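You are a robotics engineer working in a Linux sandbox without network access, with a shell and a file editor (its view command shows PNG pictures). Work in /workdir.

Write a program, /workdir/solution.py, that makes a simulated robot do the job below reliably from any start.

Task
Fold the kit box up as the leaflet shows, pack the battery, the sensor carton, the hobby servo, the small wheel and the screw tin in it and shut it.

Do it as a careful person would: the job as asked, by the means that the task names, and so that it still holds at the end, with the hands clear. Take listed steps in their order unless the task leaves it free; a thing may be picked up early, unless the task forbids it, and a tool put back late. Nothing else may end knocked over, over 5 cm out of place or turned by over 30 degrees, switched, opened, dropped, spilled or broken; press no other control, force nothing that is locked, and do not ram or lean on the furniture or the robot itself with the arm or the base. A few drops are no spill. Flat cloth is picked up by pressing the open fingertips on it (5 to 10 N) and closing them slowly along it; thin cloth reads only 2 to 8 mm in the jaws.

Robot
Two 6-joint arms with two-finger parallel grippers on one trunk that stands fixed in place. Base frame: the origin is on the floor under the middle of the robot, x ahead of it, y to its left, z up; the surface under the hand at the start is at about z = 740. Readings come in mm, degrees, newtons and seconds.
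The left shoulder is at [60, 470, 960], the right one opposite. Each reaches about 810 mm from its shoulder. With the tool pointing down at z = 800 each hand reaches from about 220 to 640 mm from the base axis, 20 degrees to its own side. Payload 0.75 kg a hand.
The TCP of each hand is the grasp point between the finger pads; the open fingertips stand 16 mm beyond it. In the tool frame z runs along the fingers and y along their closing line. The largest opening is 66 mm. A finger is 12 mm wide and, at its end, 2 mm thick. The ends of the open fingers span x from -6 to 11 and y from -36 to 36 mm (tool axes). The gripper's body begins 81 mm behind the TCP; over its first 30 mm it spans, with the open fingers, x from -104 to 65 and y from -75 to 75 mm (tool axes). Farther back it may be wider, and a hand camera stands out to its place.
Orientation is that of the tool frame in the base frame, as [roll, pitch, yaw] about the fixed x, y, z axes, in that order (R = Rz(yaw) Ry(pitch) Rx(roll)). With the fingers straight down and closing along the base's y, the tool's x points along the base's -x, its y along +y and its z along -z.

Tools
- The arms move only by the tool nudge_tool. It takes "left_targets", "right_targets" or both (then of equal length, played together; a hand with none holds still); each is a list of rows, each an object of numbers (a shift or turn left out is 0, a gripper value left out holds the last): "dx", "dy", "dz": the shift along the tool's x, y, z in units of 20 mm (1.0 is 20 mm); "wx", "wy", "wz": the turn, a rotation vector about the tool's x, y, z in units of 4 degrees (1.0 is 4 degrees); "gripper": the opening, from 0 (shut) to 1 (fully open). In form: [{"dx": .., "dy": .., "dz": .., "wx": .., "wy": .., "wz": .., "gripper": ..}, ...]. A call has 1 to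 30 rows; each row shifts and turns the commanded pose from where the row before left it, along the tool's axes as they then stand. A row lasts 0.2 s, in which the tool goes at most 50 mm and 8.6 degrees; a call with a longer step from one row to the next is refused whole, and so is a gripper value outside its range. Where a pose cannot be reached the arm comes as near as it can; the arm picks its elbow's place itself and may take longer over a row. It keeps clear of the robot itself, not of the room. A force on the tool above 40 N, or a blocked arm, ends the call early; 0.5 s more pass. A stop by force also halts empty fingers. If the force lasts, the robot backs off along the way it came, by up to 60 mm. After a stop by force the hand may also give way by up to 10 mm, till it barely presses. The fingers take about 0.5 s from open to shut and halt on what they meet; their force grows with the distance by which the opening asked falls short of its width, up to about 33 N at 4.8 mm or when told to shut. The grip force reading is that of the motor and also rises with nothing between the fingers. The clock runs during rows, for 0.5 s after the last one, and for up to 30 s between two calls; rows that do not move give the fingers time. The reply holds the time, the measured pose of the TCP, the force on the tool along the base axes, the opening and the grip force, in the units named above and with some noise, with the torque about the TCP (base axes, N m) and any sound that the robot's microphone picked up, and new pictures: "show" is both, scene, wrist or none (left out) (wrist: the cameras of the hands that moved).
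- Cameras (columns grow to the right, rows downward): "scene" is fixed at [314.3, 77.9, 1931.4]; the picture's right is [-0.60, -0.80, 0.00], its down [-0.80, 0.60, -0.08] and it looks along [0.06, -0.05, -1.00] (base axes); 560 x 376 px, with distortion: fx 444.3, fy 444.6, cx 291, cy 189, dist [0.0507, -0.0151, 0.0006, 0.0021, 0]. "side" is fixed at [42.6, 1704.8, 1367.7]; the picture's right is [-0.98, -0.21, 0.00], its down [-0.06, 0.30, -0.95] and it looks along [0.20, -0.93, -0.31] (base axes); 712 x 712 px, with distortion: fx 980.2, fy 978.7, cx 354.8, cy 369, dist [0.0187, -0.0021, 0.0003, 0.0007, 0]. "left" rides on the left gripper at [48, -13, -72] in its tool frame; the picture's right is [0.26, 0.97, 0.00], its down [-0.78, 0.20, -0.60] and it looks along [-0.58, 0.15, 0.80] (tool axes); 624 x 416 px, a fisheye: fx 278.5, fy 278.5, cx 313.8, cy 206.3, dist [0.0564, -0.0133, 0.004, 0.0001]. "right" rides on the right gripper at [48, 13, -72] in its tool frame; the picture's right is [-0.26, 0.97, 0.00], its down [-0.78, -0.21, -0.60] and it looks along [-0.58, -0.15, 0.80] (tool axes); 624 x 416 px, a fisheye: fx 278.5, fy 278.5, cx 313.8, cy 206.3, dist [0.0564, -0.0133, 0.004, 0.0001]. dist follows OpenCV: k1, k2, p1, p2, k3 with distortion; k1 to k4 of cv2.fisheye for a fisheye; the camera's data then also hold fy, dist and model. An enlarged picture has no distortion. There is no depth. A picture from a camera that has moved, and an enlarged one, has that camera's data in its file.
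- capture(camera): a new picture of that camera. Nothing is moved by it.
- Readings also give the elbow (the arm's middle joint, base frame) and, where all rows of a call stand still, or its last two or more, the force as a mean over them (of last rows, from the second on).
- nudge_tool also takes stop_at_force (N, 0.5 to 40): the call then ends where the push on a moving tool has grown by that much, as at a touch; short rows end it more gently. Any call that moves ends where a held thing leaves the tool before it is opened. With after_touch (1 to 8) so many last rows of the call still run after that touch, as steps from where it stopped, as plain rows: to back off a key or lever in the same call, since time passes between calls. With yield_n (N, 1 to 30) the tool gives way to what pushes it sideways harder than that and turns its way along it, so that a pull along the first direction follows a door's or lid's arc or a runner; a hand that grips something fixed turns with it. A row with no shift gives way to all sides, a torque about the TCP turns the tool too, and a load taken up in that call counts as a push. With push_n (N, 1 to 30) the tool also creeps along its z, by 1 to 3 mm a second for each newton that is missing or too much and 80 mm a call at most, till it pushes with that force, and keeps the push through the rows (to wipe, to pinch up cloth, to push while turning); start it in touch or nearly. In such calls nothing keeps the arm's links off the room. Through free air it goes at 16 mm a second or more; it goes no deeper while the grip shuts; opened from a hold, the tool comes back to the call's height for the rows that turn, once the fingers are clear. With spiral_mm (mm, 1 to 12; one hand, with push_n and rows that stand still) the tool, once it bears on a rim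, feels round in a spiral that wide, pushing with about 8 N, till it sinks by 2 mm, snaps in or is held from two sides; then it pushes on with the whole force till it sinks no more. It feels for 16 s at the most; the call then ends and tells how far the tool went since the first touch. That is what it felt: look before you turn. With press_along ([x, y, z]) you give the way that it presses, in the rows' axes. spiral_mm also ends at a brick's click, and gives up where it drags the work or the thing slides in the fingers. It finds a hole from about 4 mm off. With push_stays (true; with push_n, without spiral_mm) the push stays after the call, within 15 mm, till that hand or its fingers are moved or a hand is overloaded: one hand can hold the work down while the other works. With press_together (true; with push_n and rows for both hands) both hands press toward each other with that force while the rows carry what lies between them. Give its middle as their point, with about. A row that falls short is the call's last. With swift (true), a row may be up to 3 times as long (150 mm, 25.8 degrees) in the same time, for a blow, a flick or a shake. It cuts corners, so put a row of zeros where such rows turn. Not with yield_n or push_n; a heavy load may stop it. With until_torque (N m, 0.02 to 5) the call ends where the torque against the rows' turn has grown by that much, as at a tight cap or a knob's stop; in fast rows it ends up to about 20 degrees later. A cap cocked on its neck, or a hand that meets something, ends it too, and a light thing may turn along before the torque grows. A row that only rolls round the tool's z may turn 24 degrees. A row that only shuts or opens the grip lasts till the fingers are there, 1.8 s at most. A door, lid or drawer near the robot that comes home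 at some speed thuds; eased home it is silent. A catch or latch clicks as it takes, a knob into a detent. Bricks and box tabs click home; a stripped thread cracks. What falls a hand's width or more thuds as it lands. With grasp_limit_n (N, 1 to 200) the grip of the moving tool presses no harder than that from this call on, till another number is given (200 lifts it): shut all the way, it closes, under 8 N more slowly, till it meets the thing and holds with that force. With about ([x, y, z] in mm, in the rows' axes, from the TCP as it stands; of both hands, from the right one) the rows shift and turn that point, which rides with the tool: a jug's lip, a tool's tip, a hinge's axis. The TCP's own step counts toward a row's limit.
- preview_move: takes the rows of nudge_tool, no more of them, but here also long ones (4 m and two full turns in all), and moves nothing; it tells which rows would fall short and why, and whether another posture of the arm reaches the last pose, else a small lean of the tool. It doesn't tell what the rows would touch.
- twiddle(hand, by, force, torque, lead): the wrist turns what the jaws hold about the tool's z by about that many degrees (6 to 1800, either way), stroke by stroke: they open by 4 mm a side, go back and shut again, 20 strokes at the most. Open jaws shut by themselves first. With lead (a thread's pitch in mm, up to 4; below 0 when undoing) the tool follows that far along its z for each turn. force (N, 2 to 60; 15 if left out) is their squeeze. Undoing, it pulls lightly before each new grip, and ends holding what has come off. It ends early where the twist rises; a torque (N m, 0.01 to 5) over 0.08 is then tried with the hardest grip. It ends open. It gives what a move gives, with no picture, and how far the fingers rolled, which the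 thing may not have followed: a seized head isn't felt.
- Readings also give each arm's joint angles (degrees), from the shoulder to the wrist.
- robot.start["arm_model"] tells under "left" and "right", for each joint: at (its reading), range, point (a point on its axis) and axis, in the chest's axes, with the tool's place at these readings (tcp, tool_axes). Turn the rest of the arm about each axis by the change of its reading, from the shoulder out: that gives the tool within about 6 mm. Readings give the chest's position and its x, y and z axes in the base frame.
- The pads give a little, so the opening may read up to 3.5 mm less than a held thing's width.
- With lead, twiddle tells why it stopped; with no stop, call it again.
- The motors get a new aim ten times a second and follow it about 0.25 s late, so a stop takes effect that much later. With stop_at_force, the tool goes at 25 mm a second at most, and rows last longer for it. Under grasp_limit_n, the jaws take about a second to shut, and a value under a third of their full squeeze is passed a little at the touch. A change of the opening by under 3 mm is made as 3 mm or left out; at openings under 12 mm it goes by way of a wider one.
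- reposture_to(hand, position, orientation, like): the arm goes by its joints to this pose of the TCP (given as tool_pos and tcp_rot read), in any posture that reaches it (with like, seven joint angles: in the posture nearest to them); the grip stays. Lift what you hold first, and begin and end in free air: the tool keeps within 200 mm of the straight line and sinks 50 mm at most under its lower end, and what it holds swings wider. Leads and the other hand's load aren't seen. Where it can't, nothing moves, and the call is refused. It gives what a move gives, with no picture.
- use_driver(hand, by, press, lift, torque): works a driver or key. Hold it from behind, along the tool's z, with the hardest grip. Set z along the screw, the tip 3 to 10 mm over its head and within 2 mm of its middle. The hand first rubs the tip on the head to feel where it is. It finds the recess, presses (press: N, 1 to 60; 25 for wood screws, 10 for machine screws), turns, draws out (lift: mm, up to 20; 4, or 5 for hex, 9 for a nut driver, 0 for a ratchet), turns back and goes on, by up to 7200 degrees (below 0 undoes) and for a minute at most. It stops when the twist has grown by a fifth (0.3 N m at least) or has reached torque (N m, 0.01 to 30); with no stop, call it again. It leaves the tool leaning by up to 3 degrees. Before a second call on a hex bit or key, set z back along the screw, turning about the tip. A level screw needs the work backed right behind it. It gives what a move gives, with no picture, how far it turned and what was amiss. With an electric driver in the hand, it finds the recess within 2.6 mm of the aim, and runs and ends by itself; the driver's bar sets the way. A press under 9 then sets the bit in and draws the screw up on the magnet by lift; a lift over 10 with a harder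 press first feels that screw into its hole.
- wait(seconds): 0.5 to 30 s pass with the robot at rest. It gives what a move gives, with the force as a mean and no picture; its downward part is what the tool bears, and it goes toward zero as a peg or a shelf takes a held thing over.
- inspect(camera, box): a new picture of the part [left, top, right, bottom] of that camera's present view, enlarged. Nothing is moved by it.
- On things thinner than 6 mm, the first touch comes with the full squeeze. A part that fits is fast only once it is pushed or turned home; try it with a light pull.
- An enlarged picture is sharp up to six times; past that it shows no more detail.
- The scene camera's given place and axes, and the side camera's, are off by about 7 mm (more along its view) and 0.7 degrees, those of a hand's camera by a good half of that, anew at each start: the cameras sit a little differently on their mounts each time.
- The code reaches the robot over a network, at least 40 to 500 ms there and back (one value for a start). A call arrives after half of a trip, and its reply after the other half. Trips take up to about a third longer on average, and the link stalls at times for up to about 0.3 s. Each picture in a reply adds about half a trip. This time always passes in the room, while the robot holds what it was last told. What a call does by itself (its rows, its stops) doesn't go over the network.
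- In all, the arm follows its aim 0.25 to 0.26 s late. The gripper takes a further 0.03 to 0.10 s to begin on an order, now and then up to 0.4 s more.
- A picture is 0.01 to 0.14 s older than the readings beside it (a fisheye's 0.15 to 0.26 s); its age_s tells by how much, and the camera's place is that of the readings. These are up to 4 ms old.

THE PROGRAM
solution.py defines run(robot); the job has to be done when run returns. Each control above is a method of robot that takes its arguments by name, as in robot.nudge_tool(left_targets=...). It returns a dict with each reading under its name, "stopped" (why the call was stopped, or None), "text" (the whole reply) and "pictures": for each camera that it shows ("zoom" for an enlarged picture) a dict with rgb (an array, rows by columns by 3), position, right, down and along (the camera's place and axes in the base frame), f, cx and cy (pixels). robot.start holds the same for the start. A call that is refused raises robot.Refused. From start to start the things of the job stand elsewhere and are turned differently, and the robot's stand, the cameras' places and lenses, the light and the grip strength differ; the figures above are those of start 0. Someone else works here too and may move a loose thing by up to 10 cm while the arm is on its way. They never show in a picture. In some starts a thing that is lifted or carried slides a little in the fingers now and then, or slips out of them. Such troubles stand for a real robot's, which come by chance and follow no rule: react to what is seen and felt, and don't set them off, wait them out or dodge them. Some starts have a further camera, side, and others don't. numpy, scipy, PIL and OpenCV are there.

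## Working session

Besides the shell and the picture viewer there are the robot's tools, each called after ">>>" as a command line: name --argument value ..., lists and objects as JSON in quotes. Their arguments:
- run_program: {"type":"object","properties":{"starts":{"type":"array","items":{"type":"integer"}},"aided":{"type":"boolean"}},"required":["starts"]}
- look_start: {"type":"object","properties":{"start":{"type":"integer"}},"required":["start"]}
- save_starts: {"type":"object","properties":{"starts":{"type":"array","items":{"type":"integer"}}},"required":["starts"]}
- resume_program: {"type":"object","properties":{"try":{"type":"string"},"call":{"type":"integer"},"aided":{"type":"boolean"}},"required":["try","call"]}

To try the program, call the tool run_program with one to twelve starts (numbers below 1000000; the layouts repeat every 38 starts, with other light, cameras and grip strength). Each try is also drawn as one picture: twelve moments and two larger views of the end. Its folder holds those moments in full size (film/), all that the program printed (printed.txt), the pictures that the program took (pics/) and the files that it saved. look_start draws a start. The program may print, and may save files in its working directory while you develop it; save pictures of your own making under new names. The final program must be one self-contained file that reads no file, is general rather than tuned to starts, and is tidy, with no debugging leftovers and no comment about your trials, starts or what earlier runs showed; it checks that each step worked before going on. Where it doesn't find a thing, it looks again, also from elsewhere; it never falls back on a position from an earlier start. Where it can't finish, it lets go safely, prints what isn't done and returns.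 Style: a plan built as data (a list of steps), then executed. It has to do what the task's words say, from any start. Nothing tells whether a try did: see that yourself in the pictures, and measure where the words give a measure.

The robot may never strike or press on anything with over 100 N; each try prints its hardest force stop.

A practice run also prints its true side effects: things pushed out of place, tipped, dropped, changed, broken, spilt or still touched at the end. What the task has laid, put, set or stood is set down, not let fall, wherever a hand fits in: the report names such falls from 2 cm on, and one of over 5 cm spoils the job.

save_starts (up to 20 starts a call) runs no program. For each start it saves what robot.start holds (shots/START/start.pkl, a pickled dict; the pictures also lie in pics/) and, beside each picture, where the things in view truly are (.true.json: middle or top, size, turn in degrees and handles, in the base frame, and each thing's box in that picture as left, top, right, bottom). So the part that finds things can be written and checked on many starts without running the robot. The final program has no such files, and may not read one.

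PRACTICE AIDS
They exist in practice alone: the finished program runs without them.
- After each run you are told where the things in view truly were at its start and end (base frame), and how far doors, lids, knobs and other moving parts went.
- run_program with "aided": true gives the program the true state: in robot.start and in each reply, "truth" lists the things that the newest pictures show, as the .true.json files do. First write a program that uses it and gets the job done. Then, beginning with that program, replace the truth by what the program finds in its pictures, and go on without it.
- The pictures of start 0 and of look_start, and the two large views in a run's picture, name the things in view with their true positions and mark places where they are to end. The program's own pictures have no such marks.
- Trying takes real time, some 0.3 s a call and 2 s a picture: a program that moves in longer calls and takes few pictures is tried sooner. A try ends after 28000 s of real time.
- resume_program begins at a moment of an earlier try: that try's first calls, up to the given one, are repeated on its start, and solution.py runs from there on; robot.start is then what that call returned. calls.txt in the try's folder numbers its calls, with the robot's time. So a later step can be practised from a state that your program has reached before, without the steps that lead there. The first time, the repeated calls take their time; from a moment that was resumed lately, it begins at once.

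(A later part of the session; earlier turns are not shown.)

```bash
cd /workdir && cat dev/harness.py dev/job0.py dev/fold2.py dev/fold3.py dev/e25.py dev/build.sh dev/show.sh
```

```text
# ================================================================ dev harness (not in the final program)
import json, pickle, time, os, traceback
np.set_printoptions(precision=1, suppress=True, linewidth=200)
_out = open('out.txt', 'w')
def say(*a): print(*a, file=_out, flush=True)
class Spy:
    def __init__(s, robot, n=0):
        s._r = robot; s.start = robot.start; s.Refused = robot.Refused; s.n = n; s.truth = {}; s.fresh = set(); s.log = open('log.jsonl', 'w'); s.note(robot.start); s.last = robot.start; s.tag = ''
    def note(s, r):
        if r.get('truth'):
            s.fresh = {t['name'] for t in r['truth']}
            s.truth.update({t['name']: t for t in r['truth']})
    def __getattr__(s, name):
        def f(**k):
            s.n += 1
            try: r = getattr(s._r, name)(**k)
            except s.Refused as e:
                say(s.n, 'REFUSED', name, e); raise
            s.note(r)
            if 'clock' in r: s.last = r
            d = {a: b for a, b in r.items() if a not in ('pictures', 'text')}
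            d['n'] = s.n; d['call'] = name; d['tag'] = s.tag; d['pics'] = list(r.get('pictures') or [])
            s.log.write(json.dumps(d, default=str) + '\n'); s.log.flush()
            odd = {a: b for a, b in d.items() if not a.startswith(('left_', 'right_', 'chest', 'clock', 'truth', 'n', 'call', 'tag', 'pics', 'stops so far')) and 'joints allow' not in a and b and name not in ('inspect', 'capture')}
            if odd: say(s.n, '!!', odd)
            return r
        return f
    def folds(s):
        return ' '.join('%s=%.0f' % (n[8:].replace('right ', 'R').replace('left ', 'L').replace(' ', '_'), s.truth[n]['now']) for n in sorted(s.fresh) if 'now' in s.truth[n] and abs(s.truth[n]['now']) > .5)
    def box(s):
        t = s.truth['kit box']; return 'box %s %s%s' % (t['centre'], t['yaw'], ' tilt %s' % t['tilt'] if t.get('tilt') else '')
def save(job, name):
    spy = job.hands.robot; job.hands.robot = None; reply, job.hands.reply = job.hands.reply, None
    pickle.dump((spy.n, spy.truth, {k: pack(v) for k, v in job.__dict__.items()}), open('ck_%s.pkl' % name, 'wb'))
    job.hands.robot = spy; job.hands.reply = reply
def pack(o):
    if type(o).__name__ == 'Arm': return ('@arm', o.name)
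    if type(o).__name__ == 'Hands': return ('@hands', {a.name: dict(a.__dict__) for a in o.arms})
    if type(o).__name__ in ('Box', 'View'): return ('@' + type(o).__name__, {k: pack(v) for k, v in o.__dict__.items() if k not in ('rgb', 'red', 'blueness', 'hidden')})
    if isinstance(o, dict): return {k: pack(v) for k, v in o.items()}
    if isinstance(o, (list, tuple)): return type(o)(pack(v) for v in o)
    return o
def load(robot, path, cls):
    n, truth, d = pickle.load(open('/workdir/runs/' + path, 'rb'))
    spy = Spy(robot, n); spy.truth = {**truth, **spy.truth}
    hands = Hands.__new__(Hands); hands.robot = spy; hands.reply = robot.start
    for name, a in d['hands'][1].items():
        arm = Arm.__new__(Arm); arm.__dict__.update(a); setattr(hands, name, arm)
    hands.arms = hands.left, hands.right
    def un(o):
        if isinstance(o, tuple) and o and isinstance(o[0], str) and o[0].startswith('@'):
            if o[0] == '@arm': return getattr(hands, o[1])
            if o[0] == '@hands': return hands
            c = globals()[o[0][1:]]; x = c.__new__(c); x.__dict__.update({k: un(v) for k, v in o[1].items()}); return x
        if isinstance(o, dict): return {k: un(v) for k, v in o.items()}
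        if isinstance(o, (list, tuple)): return type(o)(un(v) for v in o)
        return o
    job = cls.__new__(cls); job.__dict__.update({k: un(v) for k, v in d.items()})
    return job
_shots = [0]
def peek(job, tag, at=(0, 0, 25), half=170, cams=('side',)):
    from PIL import Image
    spy = job.hands.robot
    for cam in cams:
        v = job.fixed[cam]; P = job.box.point(at); u = v.project(P); k = half * v.f[0] / np.linalg.norm(P - v.p); W, H = v.size
        r = spy.inspect(camera=cam, box=[int(max(0, u[0] - k)), int(max(0, u[1] - k * H / W)), int(min(W, u[0] + k)), int(min(H, u[1] + k * H / W))])
        im = r['pictures']['zoom']['rgb']
        Image.fromarray((255 * (im / 255.) ** .7).astype('u1')).save('p%03d_%s_%s.jpg' % (spy.n, tag, cam), quality=90)
        say(spy.n, tag, cam, spy.folds(), spy.box())
def state(job, tag=''):
    b = job.box; save(job, str(job.hands.robot.n))
    say(job.hands.robot.n, tag, 't=%.0f' % job.hands.reply['clock'], ' | '.join('%s tip %s F %s w %.1f' % (a.name[0], b.local(a.tip()), a.force @ b.R, a.width) for a in job.hands.arms))

def overlay(view, box, name):
    from PIL import Image
    im = cv2.resize((255 * (view.rgb / 255) ** .7).astype('u1'), None, fx=2, fy=2, interpolation=cv2.INTER_LINEAR)
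    keep, flat, u, n = visible_rims(view, box)
    if len(keep):
        good, e = white_edges(view, u, n, 2.5)
        for a, b, g in zip(u, e, good): cv2.circle(im, tuple(int(c) for c in np.round((a * 2 + .5) * 4)), 7, (0, 255, 0) if g and np.linalg.norm(a - b) < 1.2 else (255, 0, 0), -1, cv2.LINE_AA, 2)
    Image.fromarray(im).save(name, quality=88)
def short(name): return name if isinstance(name, str) else ('R' if name[1] > 0 else 'L') + name[0].replace(' ', '_')
def look(job, arms, creases=(), tag='', **k):
    H, box = job.hands, job.box; spy = H.robot
    pics = H.reply.get('pictures') or {}
    views = [View(pics[a.name] if a.name in pics else H.call('capture', camera=a.name)['pictures'][a.name]).ride_on(a) for a in arms]
    before = box.at.copy(); t = time.process_time()
    pickle.dump((pack(box), [(pack(v), v.rgb.astype('u1')) for v in views], creases, spy.truth, spy.fresh), open('v%03d.pkl' % spy.n, 'wb'))
    got = track(box, views, creases, **k)
    say(spy.n, 'look', tag, box.at, 'moved', box.at - before, ' '.join('%s=%.0f(%d/%d)' % (short(c), box.fold[c], *got[c]) for c in creases), 'all %d/%d' % tuple(np.sum(list(got.values()), 0)), '%.1fs' % (time.process_time() - t), '|', spy.folds(), spy.box())
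    for v in views: overlay(v, box, 'o%03d_%s_%s.jpg' % (spy.n, tag, v.arm.name))
    return got
class Job:
    def __init__(s, robot):
        s.hands = Hands(robot)
        s.fixed = {c: View(p) for c, p in robot.start['pictures'].items() if c in ('scene', 'side')}
    def shots(s, *arms):
        return [View(s.hands.call('capture', camera=a.name)['pictures'][a.name]).ride_on(a) for a in arms]
    def setup(s):
        H = s.hands
        s.box, score = find_blank(s.fixed['scene']); box = s.box
        for a in H.arms:
            H.swing(a, vec(330, a.side * 250, 960), aim(-Z, -X), a.q)
        mid = box.point(0, 83, 0); seen = []; views = {a: [] for a in H.arms}
        for k, (x, y, z, yaw, tx, ty) in enumerate([(-10, 130, 190, -20, 0, 0), (30, 150, 110, -80, -10, 0), (-40, 190, 70, -80, 0, -15), (-60, 170, 90, -20, 15, -10), (20, 170, 70, 40, -15, 5), (-20, 150, 90, 80, 0, 5)]):
            H.move({a: Way(mid + vec(x, a.side * y, z), aim(vec(sind(tx), a.side * sind(ty), -1), rot(Z * a.side * yaw) @ -X), 66, dwell=1) for a in H.arms}, step=40, show='wrist')
            for a in H.arms:
                v = View(H.reply['pictures'][a.name]).ride_on(a); views[a].append(v)
                if k == 0: a.mount = fit_mount([v]); v.place()
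                best = None; p0, R0 = v.p, v.R
                for d in ([(0, 0), (25, 0), (-25, 0), (0, 25), (0, -25)] if k == 0 else [(0, 0)]):
                    v.p, v.R = p0 + vec(*d, 0), R0
                    e = fit_view(v, box, (30, 20, 12, 6, 3, 2), (15, 4))
                    if best is None or e.count > best.count: best = e
                say(k, a.name, best.count, 'miss', best.miss(box)); seen.append(best)
            if k in (0, 5):
                if k == 5:
                    for a in H.arms: a.mount = fit_mount(views[a])
                say('cal', calibrate(box, seen), box.at)
        for e in seen: say('   res', e.view.arm.name, e.miss(box))
        for a in H.arms: say(a.name, a.offset, a.droop * 10, a.shift, a.mount)
def hand_boxes(side):
    """Lower and upper corners of the hand's body, from the fingertips, in tool axes."""
    return np.array([[(-38, -75, -120), (28, 75, -88)], [(35, -13 * side - 13, -114), (62, -13 * side + 13, -84)],
                     [(-118, -22, -156), (-35, 22, -108)], [(-42, -30, -230), (25, 30, -120)]], float)

def hand_points(arm, p, R, width):
    t = np.stack(np.meshgrid(*[(0, .25, .5, .75, 1)] * 3), -1).reshape(-1, 3)
    body = np.vstack([lo + t * (hi - lo) for lo, hi in hand_boxes(arm.side)])
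    fingers = [(x, s * (width / 2 + 2.5 + .42 * min(h, 55)), -h) for h in (0, 20, 40, 60, 80) for s in (1, -1) for x in (-5 - .35 * min(h, 65), 5 + .3 * min(h, 65))]
    return np.vstack([body, fingers]) @ R.T + p

def hand_gap(arm, p, R, width, points, fingers=True):
    Q = (points - p) @ R
    boxes = hand_boxes(arm.side)
    gap = np.linalg.norm(np.maximum(np.maximum(boxes[:, :1] - Q, Q - boxes[:, 1:]), 0), axis=2).min()
    if fingers:
        h, y = (-Q[:, 2]).clip(0, 88), np.abs(Q[:, 1]) - width / 2
        out = np.c_[np.maximum(Q[:, 0] - 5 - .3 * h.clip(0, 65), -Q[:, 0] - 5 - .35 * h.clip(0, 65)),
                    np.maximum(.09 * h - y, y - 2.5 - .42 * h.clip(0, 55)), np.abs(-Q[:, 2] - h)]
        gap = min(gap, np.linalg.norm(out.clip(0), axis=1).min())
    return gap

class Cut:
    """The upright plane across a crease on the table; u points out of it."""
    def __init__(s, box, at, out, camera, pitch):
        s.origin, s.u, s.camera, s.pitch = box.point(*at, 0), box.R @ vec(*out, 0), box.R @ vec(*camera, 0), pitch
    def v(s, u, z): return s.u * u + Z * z
    def R(s, tilt):
        """tilt: the hand leans outward."""
        return rot(np.cross(Z, s.u) * tilt) @ aim(-Z * cosd(s.pitch) - s.camera * sind(s.pitch), s.camera)
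    def way(s, u, z, tilt, half, push=(0, 0), **k):
        """half: how far the point (u, z) lies outward of the middle between the fingertips."""
        R = s.R(tilt)
        return Way(s.origin + s.v(u - half * cosd(tilt), z + half * sind(tilt)) - R[:, 2] * 4.85 * abs(np.tan(np.radians(s.pitch))), R, push=s.v(*push), **k)
    def finger(s, arm, sign=1):
        p, R = arm.pose(); p = p + R[:, 1] * np.sign(R[:, 1] @ s.u) * sign * arm.width / 2 + R[:, 2] * 4.85 * abs(np.tan(np.radians(s.pitch))) - s.origin
        return vec(p @ s.u, p[2], p @ np.cross(s.u, Z))

def moment(length, angle, rest=0): return length * max(1.05, .67 + .0065 * angle) * np.clip((angle - rest) / (10 + .7 * rest), 0, 1)
def rest_after(most): return .6 * most
def polar(r, t): return r * vec(cosd(t), sind(t))

def pinch(job, arm, cut, L, rest, turn, level=2., d=8.5, tag=''):
    H = job.hands; w = min(66, L + 15); h = L * sind(rest)
    def inner(z, a, w, push=0, **k): return cut.way(-d, z + 2.5 * sind(max(a, 0)), -a, -w / 2, (0, -push), **k)
    def span(a): return d * cosd(a) + np.sqrt(L ** 2 - (h + d * sind(a)) ** 2)
    H.move({arm: [inner(12 + h, -level, w, grip=w), inner(5, -level, w, step=4), inner(CARD, -level, w, 24, step=1.)]}, step=15); say('  land', cut.finger(arm), cut.finger(arm, -1), arm.force)
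    arm.nudge = arm.nudge + Z * (CARD - cut.finger(arm, -1)[1])
    H.move({arm: inner(CARD, -level, span(0), 26, grip=span(0) - 11, dwell=3)}, step=3, grasp_limit_n=14); say('  shut', cut.finger(arm), cut.finger(arm, -1), arm.force, arm.width, H.reply[arm.name + '_gripper_force'])
    H.move({arm: [inner(CARD, 3, span(3), 24, step=4), inner(CARD, turn, span(turn), 22, step=9, dwell=4)]}); say('  turn', cut.finger(arm), cut.finger(arm, -1), arm.force, arm.width, H.reply[arm.name + '_gripper_force'])
    H.move({arm: [inner(CARD + 2, turn * .8, w, grip=w, step=5), inner(10, turn / 2, w, step=8), inner(45, 0, w)]}, step=15)

def flap_ways(cut, L, length, rest, most, tilt=4, H=7., press=0.):
    def at(t, h, share=1., down=0., **k):
        under, M = vec(0, CARD / 2) + polar(CARD / 2, t - 90), moment(length, t, rest)
        if t <= 90:
            side = max(M / L, np.interp(t, (35, 60), (H, 0)))
            q, push = under + polar(L, t) - (0, h), vec(-side, max(0, M / L - side * sind(t)) * cosd(t) - down)
        else:
            q = under + polar(L - h, t)
            push = (polar(1, t + 90) - polar(min(.5, (t - 90) / 100), t)) * M / (L - h) + polar(k.pop('extra', 0), t + 90)
        return cut.way(*q, tilt, 33, push * share, **k)
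    h = min(14, L * sind(rest) - 1)
    u, z = polar(L, rest) - (0, h)
    ways = [cut.way(u + 7, z + h + 15, tilt, 33, grip=66), cut.way(u + 7, z + 3, tilt, 33, step=10), cut.way(u + 6, z, tilt, 33, step=3), at(rest, h, step=2.5, dwell=1)]
    for t in np.linspace(rest, most, int((most - rest) / 7) + 2)[1:]:
        ways.append(at(t, np.interp(t, (55, 90), (h, 14)), down=np.interp(t, (45, 65), (0, 4 * (h < 13))), step=8))
    if press: ways.append(at(most + 1, 14, extra=press, step=.25))
    end = rest_after(most)
    back = [at(t, 14, .8 * (t - end) / (most - end), step=12) for t in np.linspace(most, end, 7)[1:]]
    u = max(0, L * cosd(end)) + 10
    return ways, back + [cut.way(u, L - 14, tilt, 33, step=10), cut.way(u, L + 25, tilt, 33)]

def hold(job, arm, p, R, force=22):
    p = p - R[:, 2] * 4.85 * abs(R[2, 0] / R[2, 2])
    job.hands.move({arm: [Way(p + Z * 70, R, 0), Way(p + Z * (CARD + 6), R), Way(p + Z * CARD, R, push=(0, 0, -force), step=1.5)]}, step=25)
def lift(job, arm, by=60):
    p, R = arm.pose(); job.hands.move({arm: [Way(p + Z, R, step=.5), Way(p + Z * by, R)]}, step=20)
def gaps(job, arm, other, ways):
    pts = hand_points(other, *other.pose(), other.width)
    say('   hand gap', min(hand_gap(arm, w.p, w.R, 66, pts) for w in ways).round())
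def lean(box, toward, angle, camera):
    return box.R @ aim(-Z * cosd(angle) - vec(*toward, 0) * sind(angle), vec(*camera, 0))

def reach_of(R, sign, height, toward):
    """How far one finger stands out from the middle of its tip's inner edge in a level direction, up to this height."""
    foot = np.array([(x, sign * y, 0) for x in (4.9, -4.9) for y in (0, 2.5)]) @ R.T
    slope = np.array([(x, sign * y, -1) for x in (.21, -.35) for y in (.09, .42)]) @ R.T
    return (np.vstack([foot, foot + slope * ((height - foot[:, 2]) / slope[:, 2])[:, None]]) @ toward).max()

def ear_ways(box, s, e, R, most, r=44., tip=14.):
    sign = np.sign(R[:, 1] @ box.R[:, 0] * s)
    def finger(p, w, **k): return Way(p - R[:, 1] * sign * w / 2, R, w, **k)
    def at(a, share=1., off=0., **k):
        ahead = box.R @ vec(-s * cosd(a), -e * sind(a), 0)
        p = box.point(s * (SIDE - r * sind(a)), e * (EAR + r * cosd(a)), tip) - ahead * (reach_of(R, sign, 50 - tip, ahead) + 1.4 + off)
        return finger(p, np.interp(a, (10, 70), (66, 30)) if share == 1 else 30, push=ahead * share * moment(47, a + 45) / r, **k)
    first = box.point(s * (SIDE + 54), e * (EAR + 30), tip)
    ways = [finger(first + Z * 65, 66), finger(first, 66), finger(box.point(s * (SIDE + 25), e * (EAR + 34), tip), 66, step=10)]
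    ways += [at(a, step=9) for a in np.linspace(0, most, int(most / 12) + 2)]
    end = rest_after(most) - 5
    back = [at(a, .9 * (a - end) / (most - end), step=14) for a in np.linspace(most, end, 5)[1:]]
    return ways, back + [at(end, 0, 8), Way(at(end, 0, 8).p + Z * 60, R)]
def bent(cut, arm):
    u, z, _ = cut.finger(arm); u += 1.5
    return np.degrees(np.arctan2(z - CARD / 2, u) + np.arcsin(CARD / 2 / np.hypot(u, z - CARD / 2)))
def set_crease(job, arm, brace, cut, last, most, seconds=5):
    H = job.hands
    for k in range(4):
        short = most - bent(cut, arm); say('   bent', round(most - short, 1), cut.finger(arm), arm.force)
        if short < 1.5: break
        last.p = last.p + cut.v(*polar(min(short, 8) * .66, most + 90)); last.step, last.dwell = 2, 3
        H.move({arm: last}, brace=brace)
    H.call('wait', seconds=seconds); say('   bent', round(bent(cut, arm), 1), cut.finger(arm), arm.force)
def chain_point(a, b, r, off=CARD / 2):
    """A point on the inner wall's outer face, r from its crease; a: front wall's angle, b: the two upper creases' sum."""
    return vec(0, CARD / 2) + polar(WALL, a) + polar(6.7, a + b / 2) + polar(r, a + b) + polar(off, a + b - 90)

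def front_up(job, arm, brace, cut, rise, most=100, bend=60, tilt=4, side=6.):
    H = job.hands; L = 109.
    def at(u, z, push=(0, 0), tilt=tilt, **k): return cut.way(u, z, tilt, 33, push, **k)
    h0 = min(12, rise - .5); t0 = np.degrees(rise / L)
    ways = [at(L + 8, 50, grip=66), at(L + 8, rise - h0 + 3, step=10), at(L + 7, rise - h0, step=3), at(L, rise - h0, (-side, 0), step=2.5, dwell=2)]
    for t in np.linspace(t0, 60, 8)[1:]:
        h = np.interp(t, (35, 60), (h0, 12))
        H_ = np.interp(t, (20, 50), (side, 3))
        ways.append(at(*(polar(L, t) - (0, h)), (-H_, (2 - H_ * sind(t)) / cosd(t) - 2 * (t > 35)), step=5 if t < 15 else 8))
    H.move({arm: ways}, brace=brace, step=20); say('  up', cut.finger(arm), arm.force); peek(job, 'up', (0, -130, 40), 130)
    ways = []
    for a, b, lean in ((70, 10, 6), (85, 15, 10), (most, 25, 14), (most, bend, 18)):
        r = 50 - 14 * (a + b > 90)
        q = chain_point(a, b, r) - (0, 14 * (a + b <= 90))
        ways.append(at(*q, polar(230 / (r + 6 + 53 * cosd(b)), a + b + 90), lean, step=10))
    gaps(job, arm, brace, ways)
    H.move({arm: ways}, brace=brace); say('  over', cut.finger(arm), arm.force, ways[-1].p - arm.tip()); peek(job, 'over', (0, -100, 40), 130)
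    H.move({arm: [at(10, 85, tilt=10), at(50, 85), at(80, 80), at(80, 130)]}, step=14, brace=brace)
def fang(job, name):
    return job.hands.robot.truth['kit box ' + name]['now']
def roll_ways(cut, a0, b0, r=36.):
    def at(a, b, tilt, N, w=None, off=0., drag=0., **k):
        phi = a + b
        q = chain_point(a, b, r, CARD / 2 + off) if phi > 90 else chain_point(a, b, 50.1, CARD / 2 + off) - (0, 50.1 - r)
        if phi < 155: q = q + (2.3, -1)
        w = w or (2 - q[0]) / cosd(tilt)
        return cut.way(*q, tilt, -w / 2, polar(N, phi + 90) + polar(drag, phi), grip=w, **k)
    first = at(a0, b0, 24, 0, 66, 9)
    return [[Way(first.p + Z * 40, first.R, 66), first, at(a0, b0, 24, 1, 66, step=4), at(68, b0 + 8, 24, 2.5, 66, step=10), at(82, 35, 24, 3.5, 66, step=10), at(88, 55, 24, 6, 66, step=8)],
            [at(88, 75, 24, 8, 66, step=7), at(88, 92, 24, 10, 60, step=7)],
            [at(89, 110, 22, 10, step=5), at(90, 135, 16, 8, step=5)],
            [at(90, 155, 8, 4, step=5), at(90, 170, 0, 0, step=4)]], at(90, 180, 0, 0)
def run(robot):
    job = load(robot, '038_start0/ck_48.pkl', Job)
    H, box = job.hands, job.box; F, K = H.arms; P = box.point; sides = [('side', 1), ('side', -1)]
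    box.fold['back ear', 1] = box.fold['back ear', -1] = -40
    for s in (-1, 1):
        name = ('front ear', s); R = Cut(box, (s * SIDE, -60), (s, 0), (0, -1), 20).R(6)
        ways, back = ear_ways(box, s, -1, R, 148); gaps(job, F, K, ways + back)
        H.move({F: ways}, step=20, brace=K); H.call('wait', seconds=4); state(job, 'ear'); say(F.goal[0] - F.tip()); peek(job, 'ear', (s * 60, -90, 30), 110)
        H.move({F: back}, step=20, brace=K); box.fold.update({name: 82, ('side', s): 87})
    H.move({F: Way(P(0, -150, 130), R, 66, dwell=1)}, show='wrist'); look(job, [F], sides + [('front ear', 1), ('front ear', -1)], 'rel'); state(job, 'ears')
    def cut(y=END): return Cut(box, (0, -y), (0, -1), (1, 0), 0)
    lift(job, K, 15); hold(job, K, P(0, 65, 0), lean(box, (0, 1), 20, (0, -1)))
    H.move({F: cut().way(110, 100, 0, 33, grip=66, dwell=1)}, show='wrist'); look(job, [F], [], 'pre')
    pinch(job, F, cut(ROLL), 50.1, 0, 40); box.fold['inner'] = 14;  look(job, [F], ['inner'], 'pin'); state(job, 'pin')
    front_up(job, F, K, cut(), 50 * sind(box.fold['inner']), 88, 40)
    box.fold.update(front=48, top=3, inner=17)
    H.move({F: cut().way(90, 130, 0, 33, grip=66, dwell=1)}, show='wrist'); look(job, [F], ['front', 'inner'], 'rel'); state(job, 'up')
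    cut = cut()
    parts, last = roll_ways(cut, box.fold['front'], box.fold['top'] + box.fold['inner'])
    for i, ways in enumerate(parts):
        gaps(job, F, K, ways)
        ok = H.move({F: ways}, brace=K, step=15, grasp_limit_n=200); say(i, cut.finger(F, -1), cut.finger(F), F.force @ box.R, F.width, H.reply['left_gripper_force'], ways[-1].p - F.tip()); peek(job, 'r%d' % i, (0, -90, 35), 110); state(job)
        if not ok: return
    last.grip = 0; last.dwell = 3
    H.move({F: last}, step=4, show='wrist'); say(cut.finger(F, -1), cut.finger(F), F.force @ box.R, F.width, H.reply['left_gripper_force']); peek(job, 'shut', (0, -90, 35), 110); state(job)
    H.move({F: [Way(last.p, last.R, 30, dwell=2), Way(last.p + Z * 60, last.R, 30), Way(P(0, -60, 130), lean(box, (0, 0), 0, (1, 0)), 66)]}, step=15, show='wrist')
    box.fold.update({'front': 90, 'top': 90, 'inner': 90, ('side', 1): 88, ('side', -1): 88, ('front ear', 1): 90, ('front ear', -1): 90}); look(job, [F], [], 'end')
    peek(job, 'end', (0, -90, 35), 130); state(job, 'end')
#!/bin/bash
# usage: build.sh extra-files...
cd /workdir; cat src/[a-e]_*.py dev/harness.py "$@" > solution.py; python3 -m py_compile solution.py
#!/bin/bash
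# show.sh [cols] [width] : last run's log and pictures
cd /workdir; d=$(ls -d runs/* | sort | tail -1); echo $d; cut -c1-${3:-170} $d/out.txt; cat $d/printed.txt | tail -15; python3 dev/mont.py ${4:-3} ${5:-560} $(ls $d/o[0-9]*.jpg 2>/dev/null| head -24) 2>/dev/null && cp tmp/a.png tmp/b.png; python3 dev/mont.py ${1:-4} ${2:-400} $(ls $d/p[0-9]*.jpg | head -24)
```

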